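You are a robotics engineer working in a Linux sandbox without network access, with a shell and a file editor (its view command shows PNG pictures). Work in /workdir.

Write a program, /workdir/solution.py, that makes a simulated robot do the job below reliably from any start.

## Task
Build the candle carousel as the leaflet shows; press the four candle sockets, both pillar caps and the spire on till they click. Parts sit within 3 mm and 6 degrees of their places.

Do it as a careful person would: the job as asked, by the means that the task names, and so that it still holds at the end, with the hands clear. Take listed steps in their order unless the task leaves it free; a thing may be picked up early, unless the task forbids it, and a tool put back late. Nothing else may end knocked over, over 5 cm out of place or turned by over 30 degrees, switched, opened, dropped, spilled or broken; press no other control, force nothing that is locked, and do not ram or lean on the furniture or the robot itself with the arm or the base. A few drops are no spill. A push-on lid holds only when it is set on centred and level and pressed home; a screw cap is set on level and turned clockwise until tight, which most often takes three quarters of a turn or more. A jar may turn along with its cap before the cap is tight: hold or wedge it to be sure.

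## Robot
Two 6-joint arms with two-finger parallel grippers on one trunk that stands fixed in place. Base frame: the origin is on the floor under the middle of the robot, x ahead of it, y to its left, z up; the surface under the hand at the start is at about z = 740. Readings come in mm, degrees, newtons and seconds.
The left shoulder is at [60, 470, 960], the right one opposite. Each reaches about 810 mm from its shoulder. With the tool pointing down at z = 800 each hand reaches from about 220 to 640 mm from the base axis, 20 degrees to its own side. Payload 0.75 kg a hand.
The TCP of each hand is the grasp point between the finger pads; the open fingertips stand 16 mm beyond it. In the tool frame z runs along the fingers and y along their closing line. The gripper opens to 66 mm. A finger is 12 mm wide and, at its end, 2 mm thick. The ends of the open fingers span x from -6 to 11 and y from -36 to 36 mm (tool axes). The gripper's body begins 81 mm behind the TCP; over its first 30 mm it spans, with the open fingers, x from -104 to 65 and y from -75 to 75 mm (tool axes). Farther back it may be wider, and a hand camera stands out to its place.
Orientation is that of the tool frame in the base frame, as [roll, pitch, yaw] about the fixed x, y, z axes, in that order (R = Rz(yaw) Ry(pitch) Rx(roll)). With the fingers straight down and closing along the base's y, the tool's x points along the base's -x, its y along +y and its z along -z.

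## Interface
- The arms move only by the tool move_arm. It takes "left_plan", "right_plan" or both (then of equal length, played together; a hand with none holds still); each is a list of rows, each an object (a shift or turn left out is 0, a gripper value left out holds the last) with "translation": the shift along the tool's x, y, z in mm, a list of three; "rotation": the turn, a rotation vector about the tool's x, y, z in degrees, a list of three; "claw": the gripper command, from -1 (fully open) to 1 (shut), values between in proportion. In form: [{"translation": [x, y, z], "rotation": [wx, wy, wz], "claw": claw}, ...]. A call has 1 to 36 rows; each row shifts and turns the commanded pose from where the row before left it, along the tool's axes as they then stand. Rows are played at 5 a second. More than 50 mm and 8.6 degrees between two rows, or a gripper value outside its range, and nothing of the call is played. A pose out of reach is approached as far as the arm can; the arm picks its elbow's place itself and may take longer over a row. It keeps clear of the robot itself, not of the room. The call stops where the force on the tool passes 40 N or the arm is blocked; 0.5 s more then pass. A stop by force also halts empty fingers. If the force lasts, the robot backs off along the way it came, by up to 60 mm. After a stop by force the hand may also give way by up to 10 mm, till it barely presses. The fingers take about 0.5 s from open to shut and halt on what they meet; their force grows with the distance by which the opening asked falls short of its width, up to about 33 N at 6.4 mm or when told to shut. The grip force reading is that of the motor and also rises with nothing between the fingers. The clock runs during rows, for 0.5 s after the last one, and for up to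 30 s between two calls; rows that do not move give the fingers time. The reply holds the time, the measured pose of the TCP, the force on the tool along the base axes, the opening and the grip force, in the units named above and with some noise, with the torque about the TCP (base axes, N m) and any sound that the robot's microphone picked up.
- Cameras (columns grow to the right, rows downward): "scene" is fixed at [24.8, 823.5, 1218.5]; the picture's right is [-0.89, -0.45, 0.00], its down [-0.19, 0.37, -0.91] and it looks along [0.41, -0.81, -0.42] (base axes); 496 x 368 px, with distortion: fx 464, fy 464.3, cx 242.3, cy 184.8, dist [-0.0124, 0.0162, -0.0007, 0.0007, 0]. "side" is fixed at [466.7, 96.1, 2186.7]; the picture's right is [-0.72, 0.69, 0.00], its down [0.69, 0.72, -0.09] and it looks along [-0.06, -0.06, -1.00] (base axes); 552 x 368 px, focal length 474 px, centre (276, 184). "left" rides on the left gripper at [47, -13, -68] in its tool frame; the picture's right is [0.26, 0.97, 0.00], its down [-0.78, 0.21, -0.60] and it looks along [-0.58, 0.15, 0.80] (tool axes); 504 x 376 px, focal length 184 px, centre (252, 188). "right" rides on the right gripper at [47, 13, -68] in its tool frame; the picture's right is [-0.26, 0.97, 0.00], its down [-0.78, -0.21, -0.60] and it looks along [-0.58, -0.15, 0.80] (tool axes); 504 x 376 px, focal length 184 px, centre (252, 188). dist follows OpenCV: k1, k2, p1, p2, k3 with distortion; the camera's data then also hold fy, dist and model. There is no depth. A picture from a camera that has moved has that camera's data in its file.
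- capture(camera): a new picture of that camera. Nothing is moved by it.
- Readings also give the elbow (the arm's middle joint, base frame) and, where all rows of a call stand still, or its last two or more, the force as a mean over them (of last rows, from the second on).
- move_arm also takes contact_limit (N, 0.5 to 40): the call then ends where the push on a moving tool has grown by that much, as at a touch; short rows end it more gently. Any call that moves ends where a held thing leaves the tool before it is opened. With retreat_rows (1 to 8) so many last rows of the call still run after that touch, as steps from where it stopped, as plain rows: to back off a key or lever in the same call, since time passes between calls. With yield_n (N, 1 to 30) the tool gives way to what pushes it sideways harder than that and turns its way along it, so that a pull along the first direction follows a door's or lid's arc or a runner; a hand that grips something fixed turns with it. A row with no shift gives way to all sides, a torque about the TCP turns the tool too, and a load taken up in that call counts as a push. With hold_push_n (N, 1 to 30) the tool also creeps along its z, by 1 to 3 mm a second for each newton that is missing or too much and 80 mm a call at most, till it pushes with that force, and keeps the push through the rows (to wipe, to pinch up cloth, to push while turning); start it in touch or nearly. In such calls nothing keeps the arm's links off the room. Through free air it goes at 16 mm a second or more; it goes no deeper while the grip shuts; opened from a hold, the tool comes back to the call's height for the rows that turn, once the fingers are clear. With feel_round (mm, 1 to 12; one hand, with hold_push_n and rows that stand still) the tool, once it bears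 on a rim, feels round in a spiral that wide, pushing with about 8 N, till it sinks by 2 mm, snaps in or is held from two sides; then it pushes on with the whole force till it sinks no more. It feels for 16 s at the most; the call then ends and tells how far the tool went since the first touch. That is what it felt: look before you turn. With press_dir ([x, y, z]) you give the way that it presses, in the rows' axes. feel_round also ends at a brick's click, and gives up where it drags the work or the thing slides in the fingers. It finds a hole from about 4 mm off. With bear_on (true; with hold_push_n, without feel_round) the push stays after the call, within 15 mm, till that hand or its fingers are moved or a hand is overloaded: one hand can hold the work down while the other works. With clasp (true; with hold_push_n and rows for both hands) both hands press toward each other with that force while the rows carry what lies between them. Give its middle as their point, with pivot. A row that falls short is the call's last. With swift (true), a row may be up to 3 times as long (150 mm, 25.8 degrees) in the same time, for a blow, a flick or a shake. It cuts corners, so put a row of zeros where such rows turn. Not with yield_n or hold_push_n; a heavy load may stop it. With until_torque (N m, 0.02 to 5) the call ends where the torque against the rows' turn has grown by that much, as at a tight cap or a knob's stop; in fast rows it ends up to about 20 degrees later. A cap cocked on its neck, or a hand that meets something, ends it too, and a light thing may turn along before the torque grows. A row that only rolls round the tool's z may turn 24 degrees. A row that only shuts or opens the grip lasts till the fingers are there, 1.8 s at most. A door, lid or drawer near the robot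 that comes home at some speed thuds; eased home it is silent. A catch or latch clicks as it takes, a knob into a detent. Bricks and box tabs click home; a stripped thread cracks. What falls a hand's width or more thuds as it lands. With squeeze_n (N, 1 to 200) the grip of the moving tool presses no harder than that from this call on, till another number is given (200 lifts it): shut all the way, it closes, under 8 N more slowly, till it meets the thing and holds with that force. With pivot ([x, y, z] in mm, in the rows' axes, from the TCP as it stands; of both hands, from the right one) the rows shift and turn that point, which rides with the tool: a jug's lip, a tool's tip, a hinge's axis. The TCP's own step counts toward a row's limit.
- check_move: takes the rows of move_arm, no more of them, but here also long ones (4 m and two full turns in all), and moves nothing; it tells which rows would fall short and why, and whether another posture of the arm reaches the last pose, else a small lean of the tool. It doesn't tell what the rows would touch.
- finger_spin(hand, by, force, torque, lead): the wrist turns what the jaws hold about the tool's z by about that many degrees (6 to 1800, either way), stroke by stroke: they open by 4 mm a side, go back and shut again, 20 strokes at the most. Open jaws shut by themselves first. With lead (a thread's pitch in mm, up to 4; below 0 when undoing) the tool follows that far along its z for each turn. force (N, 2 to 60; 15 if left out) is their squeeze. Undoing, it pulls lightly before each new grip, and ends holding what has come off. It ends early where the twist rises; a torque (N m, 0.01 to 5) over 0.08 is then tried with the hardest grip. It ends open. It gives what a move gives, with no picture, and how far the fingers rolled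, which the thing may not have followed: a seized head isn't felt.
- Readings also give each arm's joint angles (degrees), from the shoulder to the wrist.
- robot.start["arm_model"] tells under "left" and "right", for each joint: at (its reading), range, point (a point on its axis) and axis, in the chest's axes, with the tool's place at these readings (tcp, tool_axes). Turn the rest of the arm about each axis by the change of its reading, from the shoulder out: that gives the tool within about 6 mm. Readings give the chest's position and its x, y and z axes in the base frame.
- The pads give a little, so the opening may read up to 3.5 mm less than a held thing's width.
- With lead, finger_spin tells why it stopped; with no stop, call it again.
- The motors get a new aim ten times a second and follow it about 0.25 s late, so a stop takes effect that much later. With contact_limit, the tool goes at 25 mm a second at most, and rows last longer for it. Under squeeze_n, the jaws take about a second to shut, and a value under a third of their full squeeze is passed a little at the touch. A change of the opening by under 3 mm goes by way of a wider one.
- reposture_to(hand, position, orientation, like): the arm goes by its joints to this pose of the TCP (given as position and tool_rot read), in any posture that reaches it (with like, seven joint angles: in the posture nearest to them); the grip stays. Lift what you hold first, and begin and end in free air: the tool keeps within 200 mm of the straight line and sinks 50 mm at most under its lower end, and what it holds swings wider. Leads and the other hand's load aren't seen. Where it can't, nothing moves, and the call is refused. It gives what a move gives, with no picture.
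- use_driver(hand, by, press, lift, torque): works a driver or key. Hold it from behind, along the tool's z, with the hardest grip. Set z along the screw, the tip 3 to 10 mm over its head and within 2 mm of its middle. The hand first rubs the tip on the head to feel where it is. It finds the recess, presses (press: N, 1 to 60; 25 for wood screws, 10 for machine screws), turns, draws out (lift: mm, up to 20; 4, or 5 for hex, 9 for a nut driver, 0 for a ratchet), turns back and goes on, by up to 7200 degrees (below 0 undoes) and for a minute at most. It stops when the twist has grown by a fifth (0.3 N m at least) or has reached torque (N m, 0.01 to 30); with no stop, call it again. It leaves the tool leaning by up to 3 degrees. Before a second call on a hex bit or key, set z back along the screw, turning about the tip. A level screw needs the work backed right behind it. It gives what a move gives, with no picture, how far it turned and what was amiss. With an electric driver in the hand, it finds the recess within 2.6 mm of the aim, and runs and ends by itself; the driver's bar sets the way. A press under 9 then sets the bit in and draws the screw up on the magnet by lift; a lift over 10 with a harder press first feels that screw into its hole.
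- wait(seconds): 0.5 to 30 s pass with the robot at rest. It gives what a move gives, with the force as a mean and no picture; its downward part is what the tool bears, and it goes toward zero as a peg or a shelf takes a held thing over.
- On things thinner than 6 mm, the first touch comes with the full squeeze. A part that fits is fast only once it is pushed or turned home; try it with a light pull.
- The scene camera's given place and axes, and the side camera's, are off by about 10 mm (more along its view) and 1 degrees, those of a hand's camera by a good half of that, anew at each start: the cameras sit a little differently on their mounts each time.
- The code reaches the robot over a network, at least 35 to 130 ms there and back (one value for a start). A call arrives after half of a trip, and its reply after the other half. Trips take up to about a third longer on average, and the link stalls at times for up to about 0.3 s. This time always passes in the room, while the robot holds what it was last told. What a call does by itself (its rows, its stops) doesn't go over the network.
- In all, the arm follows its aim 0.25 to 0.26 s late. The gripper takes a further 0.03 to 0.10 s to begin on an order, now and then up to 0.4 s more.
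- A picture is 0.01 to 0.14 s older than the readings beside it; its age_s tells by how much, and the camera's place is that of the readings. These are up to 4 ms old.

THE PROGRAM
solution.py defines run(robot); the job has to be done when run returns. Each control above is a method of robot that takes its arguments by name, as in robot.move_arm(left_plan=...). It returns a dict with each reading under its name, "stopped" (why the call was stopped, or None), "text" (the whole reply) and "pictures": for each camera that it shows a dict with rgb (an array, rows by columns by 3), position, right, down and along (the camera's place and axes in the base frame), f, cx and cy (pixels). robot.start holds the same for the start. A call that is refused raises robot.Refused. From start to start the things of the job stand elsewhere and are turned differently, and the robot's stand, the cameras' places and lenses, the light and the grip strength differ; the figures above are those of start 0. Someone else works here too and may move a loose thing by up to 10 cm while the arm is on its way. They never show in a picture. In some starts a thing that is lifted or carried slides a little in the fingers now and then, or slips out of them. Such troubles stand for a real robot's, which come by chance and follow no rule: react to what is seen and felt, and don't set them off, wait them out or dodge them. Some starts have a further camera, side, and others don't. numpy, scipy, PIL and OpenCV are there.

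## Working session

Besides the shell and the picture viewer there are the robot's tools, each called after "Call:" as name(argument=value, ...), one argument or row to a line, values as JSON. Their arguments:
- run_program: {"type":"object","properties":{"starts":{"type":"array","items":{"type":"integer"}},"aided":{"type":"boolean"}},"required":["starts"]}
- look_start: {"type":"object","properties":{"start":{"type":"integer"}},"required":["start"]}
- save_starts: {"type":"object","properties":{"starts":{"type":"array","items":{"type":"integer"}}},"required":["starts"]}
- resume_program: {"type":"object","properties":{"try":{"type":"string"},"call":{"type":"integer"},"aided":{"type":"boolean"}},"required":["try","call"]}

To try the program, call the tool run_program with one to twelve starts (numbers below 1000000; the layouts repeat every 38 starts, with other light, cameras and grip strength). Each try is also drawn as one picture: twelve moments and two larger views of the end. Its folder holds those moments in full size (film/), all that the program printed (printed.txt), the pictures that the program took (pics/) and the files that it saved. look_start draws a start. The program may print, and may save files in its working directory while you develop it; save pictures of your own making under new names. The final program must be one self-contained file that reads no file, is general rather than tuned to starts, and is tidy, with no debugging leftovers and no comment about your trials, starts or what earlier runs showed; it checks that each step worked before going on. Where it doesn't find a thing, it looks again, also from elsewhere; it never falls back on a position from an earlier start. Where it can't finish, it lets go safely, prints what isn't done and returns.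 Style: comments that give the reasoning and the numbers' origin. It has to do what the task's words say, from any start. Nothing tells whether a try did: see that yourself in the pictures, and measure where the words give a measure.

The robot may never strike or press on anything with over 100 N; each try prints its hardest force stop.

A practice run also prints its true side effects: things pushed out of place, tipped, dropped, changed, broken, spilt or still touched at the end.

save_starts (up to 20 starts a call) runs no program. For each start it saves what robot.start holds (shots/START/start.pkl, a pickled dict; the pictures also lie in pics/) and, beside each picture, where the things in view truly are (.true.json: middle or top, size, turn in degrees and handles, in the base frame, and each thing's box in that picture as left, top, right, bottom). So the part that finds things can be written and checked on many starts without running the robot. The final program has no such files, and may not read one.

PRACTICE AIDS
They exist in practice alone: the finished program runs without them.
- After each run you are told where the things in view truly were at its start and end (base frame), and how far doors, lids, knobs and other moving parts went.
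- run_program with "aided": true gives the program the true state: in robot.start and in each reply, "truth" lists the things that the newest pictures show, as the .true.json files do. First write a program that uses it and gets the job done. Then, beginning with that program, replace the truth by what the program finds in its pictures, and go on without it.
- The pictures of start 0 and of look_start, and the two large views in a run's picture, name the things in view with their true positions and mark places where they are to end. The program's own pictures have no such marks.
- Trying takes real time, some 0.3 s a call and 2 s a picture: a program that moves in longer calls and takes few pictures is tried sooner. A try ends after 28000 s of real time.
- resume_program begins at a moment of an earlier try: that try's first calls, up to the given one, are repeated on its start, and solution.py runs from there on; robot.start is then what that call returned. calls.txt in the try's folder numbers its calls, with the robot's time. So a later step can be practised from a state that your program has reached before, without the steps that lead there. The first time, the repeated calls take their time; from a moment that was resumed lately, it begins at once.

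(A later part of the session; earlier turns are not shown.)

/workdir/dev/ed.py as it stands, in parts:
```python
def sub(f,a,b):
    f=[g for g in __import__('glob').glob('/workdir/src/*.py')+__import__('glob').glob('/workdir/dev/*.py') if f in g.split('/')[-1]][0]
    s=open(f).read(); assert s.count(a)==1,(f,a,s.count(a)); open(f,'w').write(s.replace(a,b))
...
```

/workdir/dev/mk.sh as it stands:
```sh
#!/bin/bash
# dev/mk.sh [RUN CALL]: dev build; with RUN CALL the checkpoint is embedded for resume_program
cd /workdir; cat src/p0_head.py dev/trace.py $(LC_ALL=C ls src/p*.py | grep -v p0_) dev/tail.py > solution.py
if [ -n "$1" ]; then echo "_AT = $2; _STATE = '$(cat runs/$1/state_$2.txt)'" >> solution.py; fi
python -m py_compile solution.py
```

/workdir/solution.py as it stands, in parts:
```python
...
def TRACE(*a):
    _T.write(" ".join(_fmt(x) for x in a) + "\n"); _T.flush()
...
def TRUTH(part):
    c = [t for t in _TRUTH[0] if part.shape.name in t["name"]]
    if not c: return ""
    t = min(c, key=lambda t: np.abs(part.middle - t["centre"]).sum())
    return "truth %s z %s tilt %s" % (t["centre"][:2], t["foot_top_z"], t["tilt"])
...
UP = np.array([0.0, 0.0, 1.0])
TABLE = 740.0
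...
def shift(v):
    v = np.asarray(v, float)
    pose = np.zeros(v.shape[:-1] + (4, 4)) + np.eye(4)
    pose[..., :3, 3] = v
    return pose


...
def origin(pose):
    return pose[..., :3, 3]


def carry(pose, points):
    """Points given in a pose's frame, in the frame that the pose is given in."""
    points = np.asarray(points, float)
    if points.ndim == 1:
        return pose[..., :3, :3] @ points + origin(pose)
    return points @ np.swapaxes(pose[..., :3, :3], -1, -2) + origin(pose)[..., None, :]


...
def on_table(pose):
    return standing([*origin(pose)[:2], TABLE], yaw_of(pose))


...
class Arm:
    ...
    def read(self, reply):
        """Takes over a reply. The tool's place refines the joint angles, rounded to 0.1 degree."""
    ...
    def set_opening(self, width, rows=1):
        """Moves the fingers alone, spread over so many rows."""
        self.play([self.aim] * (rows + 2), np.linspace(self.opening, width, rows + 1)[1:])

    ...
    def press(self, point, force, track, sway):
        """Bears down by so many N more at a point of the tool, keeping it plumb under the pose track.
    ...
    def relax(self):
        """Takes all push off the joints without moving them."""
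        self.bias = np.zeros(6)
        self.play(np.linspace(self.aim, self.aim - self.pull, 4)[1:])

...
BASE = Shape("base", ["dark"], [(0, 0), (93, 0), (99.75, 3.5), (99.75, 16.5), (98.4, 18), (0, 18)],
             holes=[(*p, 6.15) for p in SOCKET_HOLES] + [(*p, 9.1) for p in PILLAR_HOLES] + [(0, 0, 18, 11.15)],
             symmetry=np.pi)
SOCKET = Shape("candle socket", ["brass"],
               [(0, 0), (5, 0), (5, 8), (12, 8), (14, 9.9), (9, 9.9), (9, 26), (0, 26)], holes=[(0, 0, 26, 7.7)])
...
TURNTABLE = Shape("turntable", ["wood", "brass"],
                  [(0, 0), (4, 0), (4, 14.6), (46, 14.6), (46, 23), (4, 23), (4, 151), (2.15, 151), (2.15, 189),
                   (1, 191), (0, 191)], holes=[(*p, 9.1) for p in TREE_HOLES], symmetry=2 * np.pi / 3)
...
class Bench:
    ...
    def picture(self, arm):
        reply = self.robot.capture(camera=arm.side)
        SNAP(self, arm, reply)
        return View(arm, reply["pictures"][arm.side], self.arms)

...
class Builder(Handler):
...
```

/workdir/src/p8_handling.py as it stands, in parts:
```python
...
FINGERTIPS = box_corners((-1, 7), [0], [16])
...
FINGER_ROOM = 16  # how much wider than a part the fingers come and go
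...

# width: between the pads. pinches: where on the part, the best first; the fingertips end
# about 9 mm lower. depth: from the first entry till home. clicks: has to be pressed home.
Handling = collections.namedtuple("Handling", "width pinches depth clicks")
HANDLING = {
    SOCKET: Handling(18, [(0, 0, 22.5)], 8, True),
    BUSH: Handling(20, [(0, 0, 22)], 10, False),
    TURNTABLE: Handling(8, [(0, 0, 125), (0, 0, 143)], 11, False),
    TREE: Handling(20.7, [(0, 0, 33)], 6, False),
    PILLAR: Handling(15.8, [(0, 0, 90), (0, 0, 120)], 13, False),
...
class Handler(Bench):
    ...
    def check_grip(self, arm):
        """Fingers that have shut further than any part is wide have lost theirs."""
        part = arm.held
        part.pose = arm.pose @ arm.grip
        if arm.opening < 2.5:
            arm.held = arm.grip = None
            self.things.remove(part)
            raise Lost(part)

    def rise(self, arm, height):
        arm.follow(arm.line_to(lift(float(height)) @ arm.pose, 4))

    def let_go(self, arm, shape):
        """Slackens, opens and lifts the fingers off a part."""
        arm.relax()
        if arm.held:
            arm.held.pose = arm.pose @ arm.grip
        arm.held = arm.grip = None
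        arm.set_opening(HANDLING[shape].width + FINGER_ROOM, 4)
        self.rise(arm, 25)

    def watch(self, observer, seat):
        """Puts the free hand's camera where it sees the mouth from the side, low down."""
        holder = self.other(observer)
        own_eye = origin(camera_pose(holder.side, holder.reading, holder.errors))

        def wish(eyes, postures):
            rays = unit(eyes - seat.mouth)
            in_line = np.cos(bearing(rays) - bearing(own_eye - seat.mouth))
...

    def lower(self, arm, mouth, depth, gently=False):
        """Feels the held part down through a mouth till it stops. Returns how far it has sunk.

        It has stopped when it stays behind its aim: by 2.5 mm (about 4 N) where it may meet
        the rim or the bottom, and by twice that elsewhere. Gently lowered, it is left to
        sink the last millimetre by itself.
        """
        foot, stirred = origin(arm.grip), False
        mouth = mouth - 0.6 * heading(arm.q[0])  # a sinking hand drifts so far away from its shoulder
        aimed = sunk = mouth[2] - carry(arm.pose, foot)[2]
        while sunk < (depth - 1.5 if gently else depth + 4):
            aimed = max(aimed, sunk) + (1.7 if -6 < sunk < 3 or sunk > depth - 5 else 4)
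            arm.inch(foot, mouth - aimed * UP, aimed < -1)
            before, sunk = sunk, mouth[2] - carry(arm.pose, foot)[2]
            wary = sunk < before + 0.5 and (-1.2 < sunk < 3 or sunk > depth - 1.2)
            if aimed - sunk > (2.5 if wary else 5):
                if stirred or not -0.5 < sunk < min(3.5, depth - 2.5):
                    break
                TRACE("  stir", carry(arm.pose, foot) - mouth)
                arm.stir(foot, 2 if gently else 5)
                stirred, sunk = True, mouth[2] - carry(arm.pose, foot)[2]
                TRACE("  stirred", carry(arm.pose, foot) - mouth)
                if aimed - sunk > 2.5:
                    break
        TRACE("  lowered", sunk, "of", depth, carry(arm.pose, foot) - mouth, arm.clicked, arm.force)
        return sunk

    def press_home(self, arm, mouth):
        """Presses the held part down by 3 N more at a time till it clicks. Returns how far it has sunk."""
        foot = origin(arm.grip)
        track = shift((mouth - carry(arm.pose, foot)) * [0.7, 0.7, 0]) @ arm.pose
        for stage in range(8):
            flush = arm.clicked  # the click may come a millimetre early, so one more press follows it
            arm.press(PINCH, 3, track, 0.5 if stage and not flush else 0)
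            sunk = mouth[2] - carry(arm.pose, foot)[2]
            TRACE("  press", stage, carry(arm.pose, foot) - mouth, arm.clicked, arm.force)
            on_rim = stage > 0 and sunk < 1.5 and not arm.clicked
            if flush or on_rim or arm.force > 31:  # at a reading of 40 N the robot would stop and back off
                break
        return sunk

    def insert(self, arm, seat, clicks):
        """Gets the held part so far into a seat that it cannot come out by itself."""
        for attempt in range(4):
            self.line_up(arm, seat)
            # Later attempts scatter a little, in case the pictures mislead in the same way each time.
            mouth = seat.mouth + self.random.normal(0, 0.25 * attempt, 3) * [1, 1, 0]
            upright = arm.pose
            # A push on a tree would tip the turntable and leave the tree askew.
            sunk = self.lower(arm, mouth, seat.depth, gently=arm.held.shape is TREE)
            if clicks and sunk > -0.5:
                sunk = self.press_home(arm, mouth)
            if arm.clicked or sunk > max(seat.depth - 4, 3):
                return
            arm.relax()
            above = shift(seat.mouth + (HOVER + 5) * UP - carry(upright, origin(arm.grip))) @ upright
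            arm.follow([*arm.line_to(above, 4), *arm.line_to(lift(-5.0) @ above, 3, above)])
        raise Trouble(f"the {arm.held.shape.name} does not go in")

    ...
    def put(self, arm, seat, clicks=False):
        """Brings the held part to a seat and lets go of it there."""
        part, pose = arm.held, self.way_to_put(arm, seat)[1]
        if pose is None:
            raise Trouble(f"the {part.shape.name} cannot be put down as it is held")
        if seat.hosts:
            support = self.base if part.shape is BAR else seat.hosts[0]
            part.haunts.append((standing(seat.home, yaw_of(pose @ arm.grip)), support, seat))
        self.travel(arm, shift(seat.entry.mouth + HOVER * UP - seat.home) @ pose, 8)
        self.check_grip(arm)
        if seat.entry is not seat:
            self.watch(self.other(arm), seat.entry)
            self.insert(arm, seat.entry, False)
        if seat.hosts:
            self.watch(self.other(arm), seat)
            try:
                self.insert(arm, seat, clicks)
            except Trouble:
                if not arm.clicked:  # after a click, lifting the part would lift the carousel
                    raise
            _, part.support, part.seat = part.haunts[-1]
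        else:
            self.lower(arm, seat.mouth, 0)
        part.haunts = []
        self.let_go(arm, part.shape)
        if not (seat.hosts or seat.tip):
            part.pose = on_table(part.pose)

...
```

```bash
cd /workdir && cat src/p9_job.py
```

```text
# ---------------------------------------------------------------------------
# The job.
# ---------------------------------------------------------------------------
HAND_OVER_COST = 4.0  # what a further take and put counts against an awkward direct move
PATIENCE = 7          # so many setbacks in a row, with no part built in between, end the job

Move = collections.namedtuple("Move", "cost arm part hand seat")


def ghost_carousel(pose):
    """The carousel's tall parts as they will stand on a base at this pose."""
    return ([Thing(BASE, pose), Thing(TURNTABLE, pose @ lift(17.0)), Thing(BAR, pose @ lift(135.0))]
            + [Thing(PILLAR, pose @ shift(hole - 13 * UP)) for hole in PILLAR_HOLES]
            + [Thing(CANDLE, pose @ shift(hole + 3 * UP)) for hole in SOCKET_HOLES])


class Builder(Handler):
    def __init__(self, robot):
        super().__init__(robot)
        self.missing = []  # parts that are being looked for
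        self.prepared = False

    def costs_to_take(self, arm, part, things=None):
        """Per grasp of a part, what it costs this arm to take it so from among the things."""
        costs, hands = zip(*grasps(part))
        return costs + costs_of(self.ways_to_take(arm, part, hands, things))

    def least_cost_to_take(self, part, things=None):
        return min(self.costs_to_take(arm, part, things).min() for arm in self.arms)

    def cheapest_move(self, parts, seats, ghosts=()):
        """The easiest way to bring one of some like parts to one of the seats."""
        moves, hands = [Move(np.inf, None, None, None, None)], np.array([hand for _, hand in grasps(parts[0])])
        for arm in self.arms:
            takes = np.array([self.costs_to_take(arm, part) for part in parts])
            usable = takes.min(0) < np.inf
            for seat in seats if usable.any() else ():
                puts = self.ways(arm, parts[0].shape, seat.poses(), hands[usable], seat.rises(), [*self.things, *ghosts])
                totals = takes[:, usable] + costs_of(puts)
                index, grasp = np.unravel_index(totals.argmin(), totals.shape)
                moves.append(Move(totals.min(), arm, parts[index], hands[usable][grasp], seat))
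        return min(moves, key=lambda move: move.cost)

    def table_spots(self, shape, costs, ghosts=(), count=8):
        """Seats on free table top, where a map of costs over GRID is lowest."""
        room = cv2.distanceTransform((~taken_by([*self.things, *ghosts]) & (self.depth > 0)).astype(np.uint8),
                                     cv2.DIST_L2, 5) * CELL
        half, seats = int(shape.radius / CELL) + 2, []
        for yaw in np.arange(0, 180, 45) * DEG if shape is BAR else [None]:
            gaps = cv2.erode(room, footprint(carry(turn(2, yaw or 0), shape.skin), -half * CELL, (2 * half + 1,) * 2))
            totals = np.where(gaps > 22, costs + (45 / gaps.clip(1, 70)) ** 2, np.inf)
            for _ in range(count if yaw is None else count // 2):
                spot = GRID.reshape(-1, 3)[totals.argmin()]
                if totals.min() < np.inf:
                    seats.append(Seat([], spot, 0, yaw))
                totals[norm(GRID - spot) < 50] = np.inf
        return seats

    def reaches(self):
        """Per arm, a map over GRID of the distance from its shoulder."""
        return np.array([norm((GRID - shoulder(arm.side))[..., :2]) for arm in self.arms])

    def set_aside(self, part, ghosts):
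        """Moves a loose part to an easy spot among the others, clear of the carousel's ghosts."""
        costs = ((self.reaches().min(0) - 430) / 110) ** 2 + norm(GRID - origin(part.pose)) / 300
        costs += part.shape.height / 60 * (200 / norm(GRID - ghosts[0].middle)) ** 2
        costs[abs(GRID[..., 1]) > 480] = np.inf  # other people's things lie out there
        spots = self.table_spots(part.shape, costs, ghosts)
        move = self.cheapest_move([part], spots, ghosts)
        if move.arm is None:
            raise Trouble(f"the {part.shape.name} cannot be moved out of the way")
        TRACE("ASIDE", part.shape.name, move.arm.side, "cost", move.cost, origin(part.pose), move.seat.mouth)
        self.carry_out(move)

    def uncover(self, part):
        """Sets aside one of the other parts that keep both hands from this one."""
        left = list(self.things)
        for other in sorted(left, key=lambda other: norm(other.middle - part.middle))[1:]:
            if other.shape in HANDLING and other.shape is not TURNTABLE and not other.built:
                left.remove(other)
                if self.least_cost_to_take(part, left) < np.inf:
                    nearer = min(map(shoulder, SIDES), key=lambda place: norm(place - part.middle))
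                    lane = [Thing(BASE, on_table(shift(spot))) for spot in np.linspace(nearer, part.middle, 8)]
                    return self.set_aside(other, ghost_carousel(self.base.pose) + lane)
        raise Trouble(f"a {part.shape.name} is out of reach")

    def choose_station(self):
        """Where to build: near both shoulders, on the table, past the racks and past few parts."""
        start = origin(self.base.pose)
        spots = GRID[::2, ::2][(self.depth[::2, ::2] > 115) & (abs(GRID[::2, ::2, 1]) < 150)]
        spots = np.r_[[start], spots[spots[:, 0] < start[0]]]
        farther = np.maximum(*(norm((spots - shoulder(side))[:, :2]) for side in SIDES))
        lengths = norm(spots - start)
        costs = ((farther - 570).clip(0) / 30) ** 2 + lengths / 200 + (lengths > 0)
        swept = {}
        for thing in self.things:
            if thing is not self.base and not thing.support:
                rim = (thing.skin - start)[:, :2]
                along = (unit(spots - start)[:, :2] @ rim.T).clip(0, lengths[:, None])
                gaps = norm(rim - along[..., None] * unit(spots - start)[:, None, :2]).min(1) - BASE.radius
                swept[thing] = gaps < min(20, gaps[0] - 4)
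                costs += np.where(swept[thing], np.inf if thing.shape in STOCK else 1.5, 0)
        best = costs.argmin()
        return spots[best], [thing for thing in swept if swept[thing][best]]

    def prepare(self):
        """Draws the base to where both hands reach all of it, after moving parts out of the way.

        In the way is also a part that the growing carousel would keep the hands from.
        """
        station, parts = self.choose_station()
        TRACE("STATION", origin(self.base.pose), station, yaw_of(self.base.pose) / DEG)
        ghosts = ghost_carousel(standing(station, yaw_of(self.base.pose)))
        for part in self.things:
            if part.shape in LOOSE_PARTS and part.shape is not BUSH and part not in parts:
                if self.least_cost_to_take(part, self.things + ghosts) > self.least_cost_to_take(part) + HAND_OVER_COST:
                    parts.append(part)
        ghosts += [Thing(BASE, shift(spot)) for spot in np.linspace(origin(self.base.pose), station, 5)]
        for part in sorted(parts, key=lambda part: -part.shape.height):
            self.set_aside(part, ghosts)
        for tolerance in (15, 25, 40):
            if norm(station - origin(self.base.pose)) > tolerance:
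                self.draw_base(station)

    def draw_base(self, station):
        """Slides the base over the table with the shut fingers in its middle hole."""
        def plan(arm):
            hands = np.concatenate([hand_attitude(np.arange(0, 360, 10) * DEG, tilt) for tilt in TILTS])
            start = Space(arm.side, 0, [thing for thing in self.things if thing is not self.base])
            later = Space(arm.side, 0, [thing for thing in self.things if carrier_of(thing) is not self.base])
            way = station - origin(self.base.pose)
            return start.best(shift(carry(self.base.pose, 20 * UP)) @ hands @ shift(-tips), 3 * hands[:, 2, 2], (0, 25),
                              judge=lambda pose: sum(later.best(shift([k * way]) @ pose)[0] for k in (0.3, 0.6, 1)))

        tips = np.array([5.0, 0.0, 14.0])
        arm = min(self.arms, key=lambda arm: plan(arm)[0])
        pose = plan(arm)[1]
        if pose is None:
            return  # it is then built where it stands
        self.rest(self.other(arm))
        self.inspect(arm, self.base, pose)
        arm.set_opening(0)
        self.travel(arm, shift(carry(self.base.pose, 27 * UP) - carry(pose, tips)) @ pose, 12)
        if not self.measure(self.base, [self.picture(arm)], 6):
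            raise Lost(self.base)
        arm.grip, hole = shift(tips), carry(self.base.pose, BASE.height * UP)
        arm.settle(tips, hole + 5 * UP, 2)
        if self.lower(arm, hole, 6) < 3:
            raise Lost(self.base)
        # The fingers have 5 mm of play in the hole. The base drags by a few N, which would bend the arm
        # and lift the fingers out, so the joints are wound up for a level pull that grows with the lag.
        start, way = arm.pose, (station - origin(self.base.pose)) * [1, 1, 0]
        ends = shift(np.linspace(0 * way, way + 7 * unit(way), int(norm(way) / 20) + 4)) @ start
        pull = 1.5 * unit(way)
        with contextlib.suppress(Trouble):  # the base has moved all the same, and is measured below
            for before, after in zip(ends, ends[1:]):
                arm.follow(arm.line_to(after, 5, before) + arm.winding(tips, pull))
                pull += 0.08 * (carry(after, tips) - carry(arm.pose, tips)) * [1, 1, 0]
                pull *= min(1, 8 / norm(pull))
                TRACE("  leg", carry(arm.pose - after, tips), pull, arm.force)
        self.relocate(self.base, shift((origin(arm.pose - start) - 5 * unit(way)) * [1, 1, 0]) @ self.base.pose)
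        arm.relax()
        self.rise(arm, 30)
        self.inspect(arm, self.base, arm.pose)
        TRACE("DRAWN", origin(self.base.pose), yaw_of(self.base.pose) / DEG)

    def occupants(self, seat):
        return [part for part in self.things if seat == part.seat]

    def shared_spots(self, shape):
        """Free spots on the table, as far as may be within the reach of both arms."""
        return self.table_spots(shape, ((self.reaches().max(0) - 500).clip(0) / 100) ** 2)

    def easy_spots(self, shape, arm, count):
        """Free spots on the table at which an arm can hold its hand in most ways."""
        costs = ((self.reaches()[self.arms.index(arm)] - 430) / 60) ** 2
        return self.table_spots(shape, np.where(abs(GRID[..., 1]) < 480, costs, np.inf), count=count)

    def waysides(self, part):
        """Seats in which a part can stay while it changes hands or grasps."""
        shape, seats = part.shape, []
        if shape is CANDLE:
            seats = [Seat([socket], SOCKET.height * UP, HANDLING[shape].depth) for socket in self.built(SOCKET)]
        elif shape in (SOCKET, PILLAR):
            seats = [Seat([self.base], hole, HANDLING[shape].depth) for hole in PILLAR_HOLES]
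        elif shape in LOOSE_PARTS:
            seats = self.shared_spots(shape)
        for arm in self.arms if has_fallen(part) else ():
            height = origin(part.pose)[2] - part.skin[:, 2].min()
            for spot in self.easy_spots(shape, arm, 2):
                seats += [spot] * (shape is not TURNTABLE)
                # It may also be laid down anew, turned so that the hand can come at it from its top.
                for yaw in bearing(shoulder(arm.side) - spot.mouth) + np.array([-70, 0, 70]) * DEG:
                    foot = spot.mouth + height * UP - shape.middle[2] * heading(yaw)
                    seats.append(Seat([], foot, 0, yaw, lean(part.pose)))
        return [seat for seat in seats if not self.occupants(seat)]

    def first_leg(self, parts, seat, direct):
        """The first of two moves that bring a part to a seat, if they are easier than the direct one."""
        shape, limit, chosen = parts[0].shape, direct.cost, direct
        for wayside in self.waysides(parts[0]):
            if norm(wayside.mouth - seat.mouth) > 10:
                onward = self.cheapest_move([Thing(shape, wayside.poses()[0])], [seat]).cost
                if has_fallen(parts[0]):  # standing it up or turning it is a gain even if more moves must follow
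                    onward = min(onward, 60 if wayside.tip else 15)
                if HAND_OVER_COST + onward < limit:
                    move = self.cheapest_move(parts, [wayside])
                    if HAND_OVER_COST + onward + move.cost < limit:
                        limit, chosen = HAND_OVER_COST + onward + move.cost, move
        return chosen

    def turn_table(self, turntable, angle):
        """Turns the turntable by its spindle, as far toward an angle as one stroke goes; false if none does."""
        steps, strokes = max(round(abs(angle) / (10 * DEG)), 1), []
        for arm in self.arms:
            space = Space(arm.side, HANDLING[TURNTABLE].width + FINGER_ROOM,
                          [thing for thing in self.things if thing is not turntable])
            for _, hand in grasps(turntable):
                poses = (like_poses(turntable) @ hand)[::1 if angle > 0 else -1]
                costs = np.array([space.best(pose[None], rise=(0, 30))[0] for pose in poses] * 2)
                strokes += [(costs[i:i + n + 1].max() + 0.4 * (steps - n), arm, poses[i], n)
                            for i in range(len(poses)) for n in range(1, min(steps, 12) + 1)]
        cost, arm, pose, steps = min(strokes, key=lambda stroke: stroke[0])
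        TRACE("TURN", angle / DEG, cost, arm.side, steps)
        if cost == np.inf:
            return False
        self.rest(self.other(arm))
        hand = inverse(turntable.pose) @ pose
        view = self.inspect(arm, turntable, pose)
        self.grab(arm, turntable, turntable.pose @ hand, view)
        shares = (1 - np.cos(np.linspace(0, np.pi, 3 * steps + 3)[1:])) / 2
        turns = turntable.pose @ turn(2, np.sign(angle) * steps * 10 * DEG * shares) @ inverse(turntable.pose)
        arm.follow(backward(arm.side, turns @ arm.pose))
        self.relocate(turntable, turns[-1] @ turntable.pose)
        self.let_go(arm, TURNTABLE)
        return True

    def advance(self, shape, seats):
        """Makes one move toward filling one of the seats."""
        parts = [thing for thing in self.things if thing.shape is shape and not thing.built]
        # The seat farthest from the parts' own arm comes first, while the near ones are still free.
        side = min(SIDES, key=lambda side: sum(norm(part.middle - shoulder(side)) for part in parts))
        seats = sorted(seats, key=lambda seat: -norm(seat.mouth - shoulder(side)))
        choice = ([seat for seat in seats if self.occupants(seat)][:1] or seats) if shape is TREE else seats[:1]
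        parts = self.occupants(choice[0]) or [part for part in parts if has_fallen(part)][:1] or parts
        move = self.cheapest_move(parts, choice)
        if move.arm is None and min(map(self.least_cost_to_take, parts)) == np.inf:
            self.uncover(parts[0])
            return
        if shape is TREE and move.cost > 5:
            turntable = seats[0].hosts[0]
            angle = wrap(bearing(shoulder(side) - turntable.middle) - bearing(choice[-1].mouth - turntable.middle))
            if abs(angle) > 25 * DEG and self.turn_table(turntable, angle):
                return
        if move.cost > HAND_OVER_COST + 2:
            move = self.first_leg(parts, choice[-1], move)
        if move.arm is None:
            raise Trouble(f"no hand can bring a {shape.name} to its place")
        final = any(move.seat is seat for seat in choice)
        clicks = final and HANDLING[shape].clicks
        TRACE("MOVE", shape.name, move.arm.side, "cost", move.cost, "tilt", round(180 - lean(move.hand) / DEG), origin(move.part.pose), move.seat.mouth, "final" if final else "relay")
        if self.carry_out(move, clicks) and final:
            self.sign_off(move.arm, move.part)

    def sign_off(self, arm, part):
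        """Counts a part as built once it has clicked or, if it is not meant to, is seen in its place."""
        clicks = HANDLING[part.shape].clicks
        for _ in range(3):
            if clicks and not arm.clicked:
                self.press_again(arm, part)
        right = clicks and arm.clicked or self.sits_right(arm, part)
        if right and clicks and not arm.clicked:  # it is taken out and put in anew, but only once
            right, part.silent = part.silent, True
            if right:
                print(f"A {part.shape.name} looks seated, but it gave no click.")
        TRACE("PLACED", part.shape.name, origin(part.pose) - part.seat.home, lean(part.pose) / DEG, right, TRUTH(part))
        if not right:
            raise Lost(part)
        part.built = True

    def carry_out(self, move, clicks=False):
        """Takes a part and puts it in its seat. False if it had to be stood on the table instead."""
        arm = move.arm
        for attempt in range(PATIENCE):
            seat = move.seat
            # A part that has swung far round in the fingers is better taken anew.
            if attempt > 2 or attempt and self.way_to_put(arm, seat)[0] > move.cost + 2 * HAND_OVER_COST:
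                seat = self.parking_spot(arm) or seat
            try:
                if not attempt:
                    self.take(arm, move.part, move.hand)
                self.put(arm, seat, clicks)
                return seat is move.seat
            except Trouble as trouble:
                if not arm.held:
                    raise
                self.check_grip(arm)
                self.recover(trouble)
        raise GiveUp(f"the {move.part.shape.name} cannot be put down")

    def parking_spot(self, arm):
        """A spot on the table where the held part can stand, or None; the turntable would topple."""
        shape = arm.held.shape
        spots = [] if shape is TURNTABLE else self.easy_spots(shape, arm, 4) + self.shared_spots(shape)
        costs = [self.way_to_put(arm, spot)[0] for spot in spots]
        return spots[np.argmin(costs)] if min(costs, default=np.inf) < np.inf else None

    def built(self, shape):
        return [thing for thing in self.things if thing.shape is shape and thing.built]

    def leaflet(self):
        """The leaflet's steps 2 to 11, as a shape and the hosts and mouths of its places."""
        base = [self.base]
        yield SOCKET, [(base, hole) for hole in SOCKET_HOLES]
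        yield BUSH, [(base, BASE.height * UP)]
        yield TURNTABLE, [(self.built(BUSH), BUSH.height * UP)]
        yield TREE, [(self.built(TURNTABLE), hole) for hole in TREE_HOLES]
        yield PILLAR, [(base, hole) for hole in PILLAR_HOLES]
        yield CANDLE, [([socket], SOCKET.height * UP) for socket in self.built(SOCKET)]
        yield BAR, [(self.built(PILLAR), PILLAR.height * UP)]
        yield CAP, [([pillar], PILLAR.height * UP) for pillar in self.built(PILLAR)]
        yield FAN, [(self.built(TURNTABLE), TURNTABLE.height * UP)]
        # The spire goes on the spindle too, but the fan's hub shows the spindle's place better.
        yield SPIRE, [(self.built(FAN), HANDLING[FAN].depth * UP)]

    def open_step(self):
        """The shape and the unfilled seats of the first step that is not done, or None."""
        for shape, places in self.leaflet():
            seats = [Seat(hosts, mouth, HANDLING[shape].depth) for hosts, mouth in places]
            if shape is BAR:
                seats[0].entry = Seat(self.built(TURNTABLE), TURNTABLE.height * UP, 30, seats[0].yaw)
            seats = [seat for seat in seats if not any(part.built for part in self.occupants(seat))]
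            if seats:
                return shape, seats
        return None

    def still_there(self, thing, views):
        """False where the views ought to show a thing, and do not."""
        near = best_views(thing, views, self.things)
        if sum(len(view.outline(thing, self.things, 3.5)[1]) for view in near) < 25:
            return True
        return self.measure(thing, near, 5)

    def find_in_hole(self, part, views):
        """The part, if it stands in the hole that it was in or was on its way to; else None."""
        for pose, support, seat in [(part.pose, part.support, part.seat)] if part.support else part.haunts:
            probe = Thing(part.shape, pose, support)
            near = best_views(probe, views, self.things)
            if near and norm(origin(pose - part.pose)[:2]) < 60 and self.measure(probe, near, 6):
                part.pose, part.support, part.seat = probe.pose, support, seat
                return part
        return None

    def find_anew(self, shape, views):
        """The likeliest loose part of a shape, standing or fallen, on the table or on a carrier, or None."""
        carriers = taken_by([thing for thing in self.things if thing.shape in (BASE, *STOCK)])
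        found = []
        for level, allowed in ((0.0, IN_REACH & (self.depth > 0)), (BASE.height, carriers)):
            for attitudes in [standing_attitudes(shape), *fallen_attitudes(shape)]:
                found += find(shape, lift(level) @ attitudes, views, self.things, allowed, 3)
        for score, thing in sorted(found, key=lambda pair: -pair[0]):
            TRACE("FOUND", shape.name, origin(thing.pose), lean(thing.pose) / DEG, score)
            if self.measure(thing, best_views(thing, views, self.things), 4):
                return thing
        return None

    def reconcile(self, views):
        """Brings the places of the things in line with some new views."""
        for carrier in [thing for thing in self.things if thing.shape in (BASE, *STOCK)]:
            if not self.still_there(carrier, views):
                found = find(carrier.shape, standing_attitudes(carrier.shape), views,
                             [thing for thing in self.things if carrier_of(thing) is not carrier],
                             norm(GRID - origin(carrier.pose)) < (350 if carrier is self.base else 180), 2)
                for _, seen in found[:1]:
                    yaw = yaw_of(carrier.pose) + wrap(yaw_of(seen.pose) - yaw_of(carrier.pose), np.pi)
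                    if carrier is self.base and norm(origin(seen.pose - carrier.pose)) > 20:
                        self.prepared = bool(self.built(BUSH))  # with its hole free, it can be drawn back
                    self.relocate(carrier, standing(origin(seen.pose), yaw))
                    self.measure_carrier(carrier, best_views(carrier, views, self.things))
        for part in list(self.things):
            loose = part.shape in HANDLING and not part.built and all(arm.held is not part for arm in self.arms)
            if loose and not self.still_there(part, views):
                self.things.remove(part)
                self.missing.append(part)
        for part in list(self.missing):
            found = self.find_in_hole(part, views) or self.find_anew(part.shape, views)
            if found:
                self.missing.remove(part)
                self.things.append(found)

    def withdraw(self):
        """Lifts both hands off whatever they are at, and sends the empty ones to their rest."""
        for arm in self.arms:
            if not arm.held and 3 < arm.opening < 25:
                arm.set_opening(arm.opening + FINGER_ROOM, 4)
            if self.space(arm, alone=True).clearance(arm.q[None])[0] < 12:
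                arm.anchor()
                self.rise(arm, 25)
        for arm in sorted(self.arms, key=lambda arm: -arm.opening):  # one that only watched goes first
            if not arm.held:
                self.rest(arm)

    def recover(self, trouble):
        """Takes the hands back after a step went wrong, and looks for what is lost."""
        TRACE("TROUBLE", trouble)
        if isinstance(trouble, Lost) and trouble.thing not in self.things + self.missing:
            self.missing.append(trouble.thing)
        for _ in range(3):
            with contextlib.suppress(Trouble):
                self.withdraw()
                break
        if isinstance(trouble, Lost):
            views = []
            # First where it was, then farther and farther around: a round part may roll.
            for offset in np.r_[np.zeros((2, 3)), ring(200, 0, 4)]:
                views += self.look_around((self.missing + [trouble.thing])[0].middle + offset)
                self.reconcile(views)
                if not self.missing:
                    return
            raise GiveUp("not to be found: " + ", ".join(part.shape.name for part in self.missing))

    def build(self):
        """Works through the leaflet till it is done or one step has failed too often."""
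        setbacks = collections.Counter()
        while not self.things or self.open_step():
            done = sum(thing.built for thing in self.things)
            try:
                if not self.things:
                    self.get_bearings()
                if not self.prepared:
                    self.prepare()
                    self.prepared = True
                setbacks[done] += 0.5  # moves that build nothing must not go on for ever either
                if setbacks[done] > PATIENCE:
                    raise GiveUp("a step keeps going wrong")
                self.advance(*self.open_step())
            except Trouble as trouble:
                setbacks[done] += 1 if self.things else 3
                if setbacks[done] > PATIENCE:
                    raise GiveUp(str(trouble)) from trouble
                self.recover(trouble)

    def clear_hands(self):
        """Sets down whatever a hand still holds and takes both hands away."""
        for arm in self.arms:
            with contextlib.suppress(Trouble):
                if arm.held:
                    self.put(arm, self.parking_spot(arm) or self.easy_spots(arm.held.shape, arm, 1)[0])
            with contextlib.suppress(Trouble):
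                if arm.held:  # with no free spot in reach, it is set on whatever is below
                    self.lower(arm, np.r_[carry(arm.pose, origin(arm.grip))[:2], TABLE], 0)
                    self.let_go(arm, arm.held.shape)
        with contextlib.suppress(Trouble):
            self.withdraw()


def run(robot):
    builder = Builder(robot)
    try:
        builder.build()
    except (GiveUp, robot.Refused) as reason:
        counts = collections.Counter(LOOSE_PARTS) + collections.Counter(s for stock in STOCK.values() for s, _ in stock)
        left = counts - collections.Counter(thing.shape for thing in builder.things if thing.built)
        print(f"Not finished ({reason}). Still to be fitted:",
              ", ".join(f"{left[shape]} x {shape.name}" for shape in HANDLING if left[shape]))
    builder.clear_hands()
```

```bash
cd /workdir && python - <<'E'
import sys; sys.path.insert(0,'dev')
from ed import *
sub('p8','''    def lower(self, arm, mouth, depth, gently=False):
        """Feels the held part down through a mouth till it stops. Returns how far it has sunk.
''','''    def lower(self, arm, foot, mouth, depth, gently=False):
        """Feels a point that rides with the tool down through a mouth till it stops. Returns how far it has sunk.
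''')
sub('p8','''        foot, stirred = origin(arm.grip), False
''','''        stirred = False
''')
sub('p8','sunk = self.lower(arm, mouth, seat.depth,','sunk = self.lower(arm, origin(arm.grip), mouth, seat.depth,')
sub('p8','self.lower(arm, seat.mouth, 0)','self.lower(arm, origin(arm.grip), seat.mouth, 0)')
sub('p9','''        arm.grip, hole = shift(tips), carry(self.base.pose, BASE.height * UP)''','''        hole = carry(self.base.pose, BASE.height * UP)''')
sub('p9','self.lower(arm, hole, 6)','self.lower(arm, tips, hole, 6)')
sub('p9','self.lower(arm, np.r_[carry(arm.pose, origin(arm.grip))[:2], TABLE], 0)','self.lower(arm, origin(arm.grip), origin(on_table(arm.pose @ arm.grip)), 0)')
sub('p8','''        arm.held = arm.grip = None
        arm.set_opening(HANDLING[shape].width + FINGER_ROOM, 4)
        self.rise(arm, 25)
''','''        arm.held = arm.grip = None
        if part.shape is SOCKET and arm.clicked:
            self.press_flat(arm, part)
        arm.set_opening(HANDLING[part.shape].width + FINGER_ROOM, 4)
        self.rise(arm, 25)

    def press_flat(self, arm, socket):
        """Presses a socket's flange down with the loosened fingers, one on each side of its cup.

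        It clicks even while the pads hold it some degrees askew, and its candle would lean with it.
        """
        tip, flange = min(FINGERTIPS, key=lambda tip: carry(arm.pose, tip)[2]), socket.seat.mouth + FLANGE * UP
        arm.set_opening(HANDLING[SOCKET].width + 2.5, 3)
        TRACE("FLAT0", arm.opening, carry(arm.pose, tip) - flange, self.picture(arm) and TRUTH(socket))
        self.lower(arm, tip, flange, 0)
        TRACE("FLAT1", carry(arm.pose, tip) - flange, self.picture(arm) and TRUTH(socket))
        track = shift((flange - carry(arm.pose, tip)) * [0.5, 0.5, 0]) @ arm.pose
        for _ in range(3):
            if arm.force < MOST_FORCE:
                arm.press(tip, 3, track, 0)
            TRACE("FLAT2", carry(arm.pose, tip) - flange, arm.force, self.picture(arm) and TRUTH(socket))
        arm.relax()
''')
sub('p8','''    def let_go(self, arm, shape):''','''    def let_go(self, arm, part):''')
sub('p8','''            arm.held.pose = arm.pose @ arm.grip
        arm.held = arm.grip = None''','''            part.pose = arm.pose @ arm.grip
        arm.held = arm.grip = None''')
s=open('src/p8_handling.py').read().replace('self.let_go(arm, part.shape)','self.let_go(arm, part)'); open('src/p8_handling.py','w').write(s)
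sub('p9','self.let_go(arm, TURNTABLE)','self.let_go(arm, turntable)')
sub('p9','self.let_go(arm, arm.held.shape)','self.let_go(arm, arm.held)')
sub('p8','arm.force > 31:  # at a reading of 40 N the robot would stop and back off','arm.force > MOST_FORCE:')
sub('p8','''
# width: between the pads.''','''FLANGE = 1.9      # the thickness of a socket's flange
MOST_FORCE = 31   # pressing ends at this reading; at 40 N the robot would stop and back off

# width: between the pads.''')
E
dev/mk.sh && cat >> solution.py <<'E'
_leaf = Builder.leaflet
Builder.leaflet = lambda self: itertools.islice(_leaf(self), 1)
E
```

```text
(no output)
```

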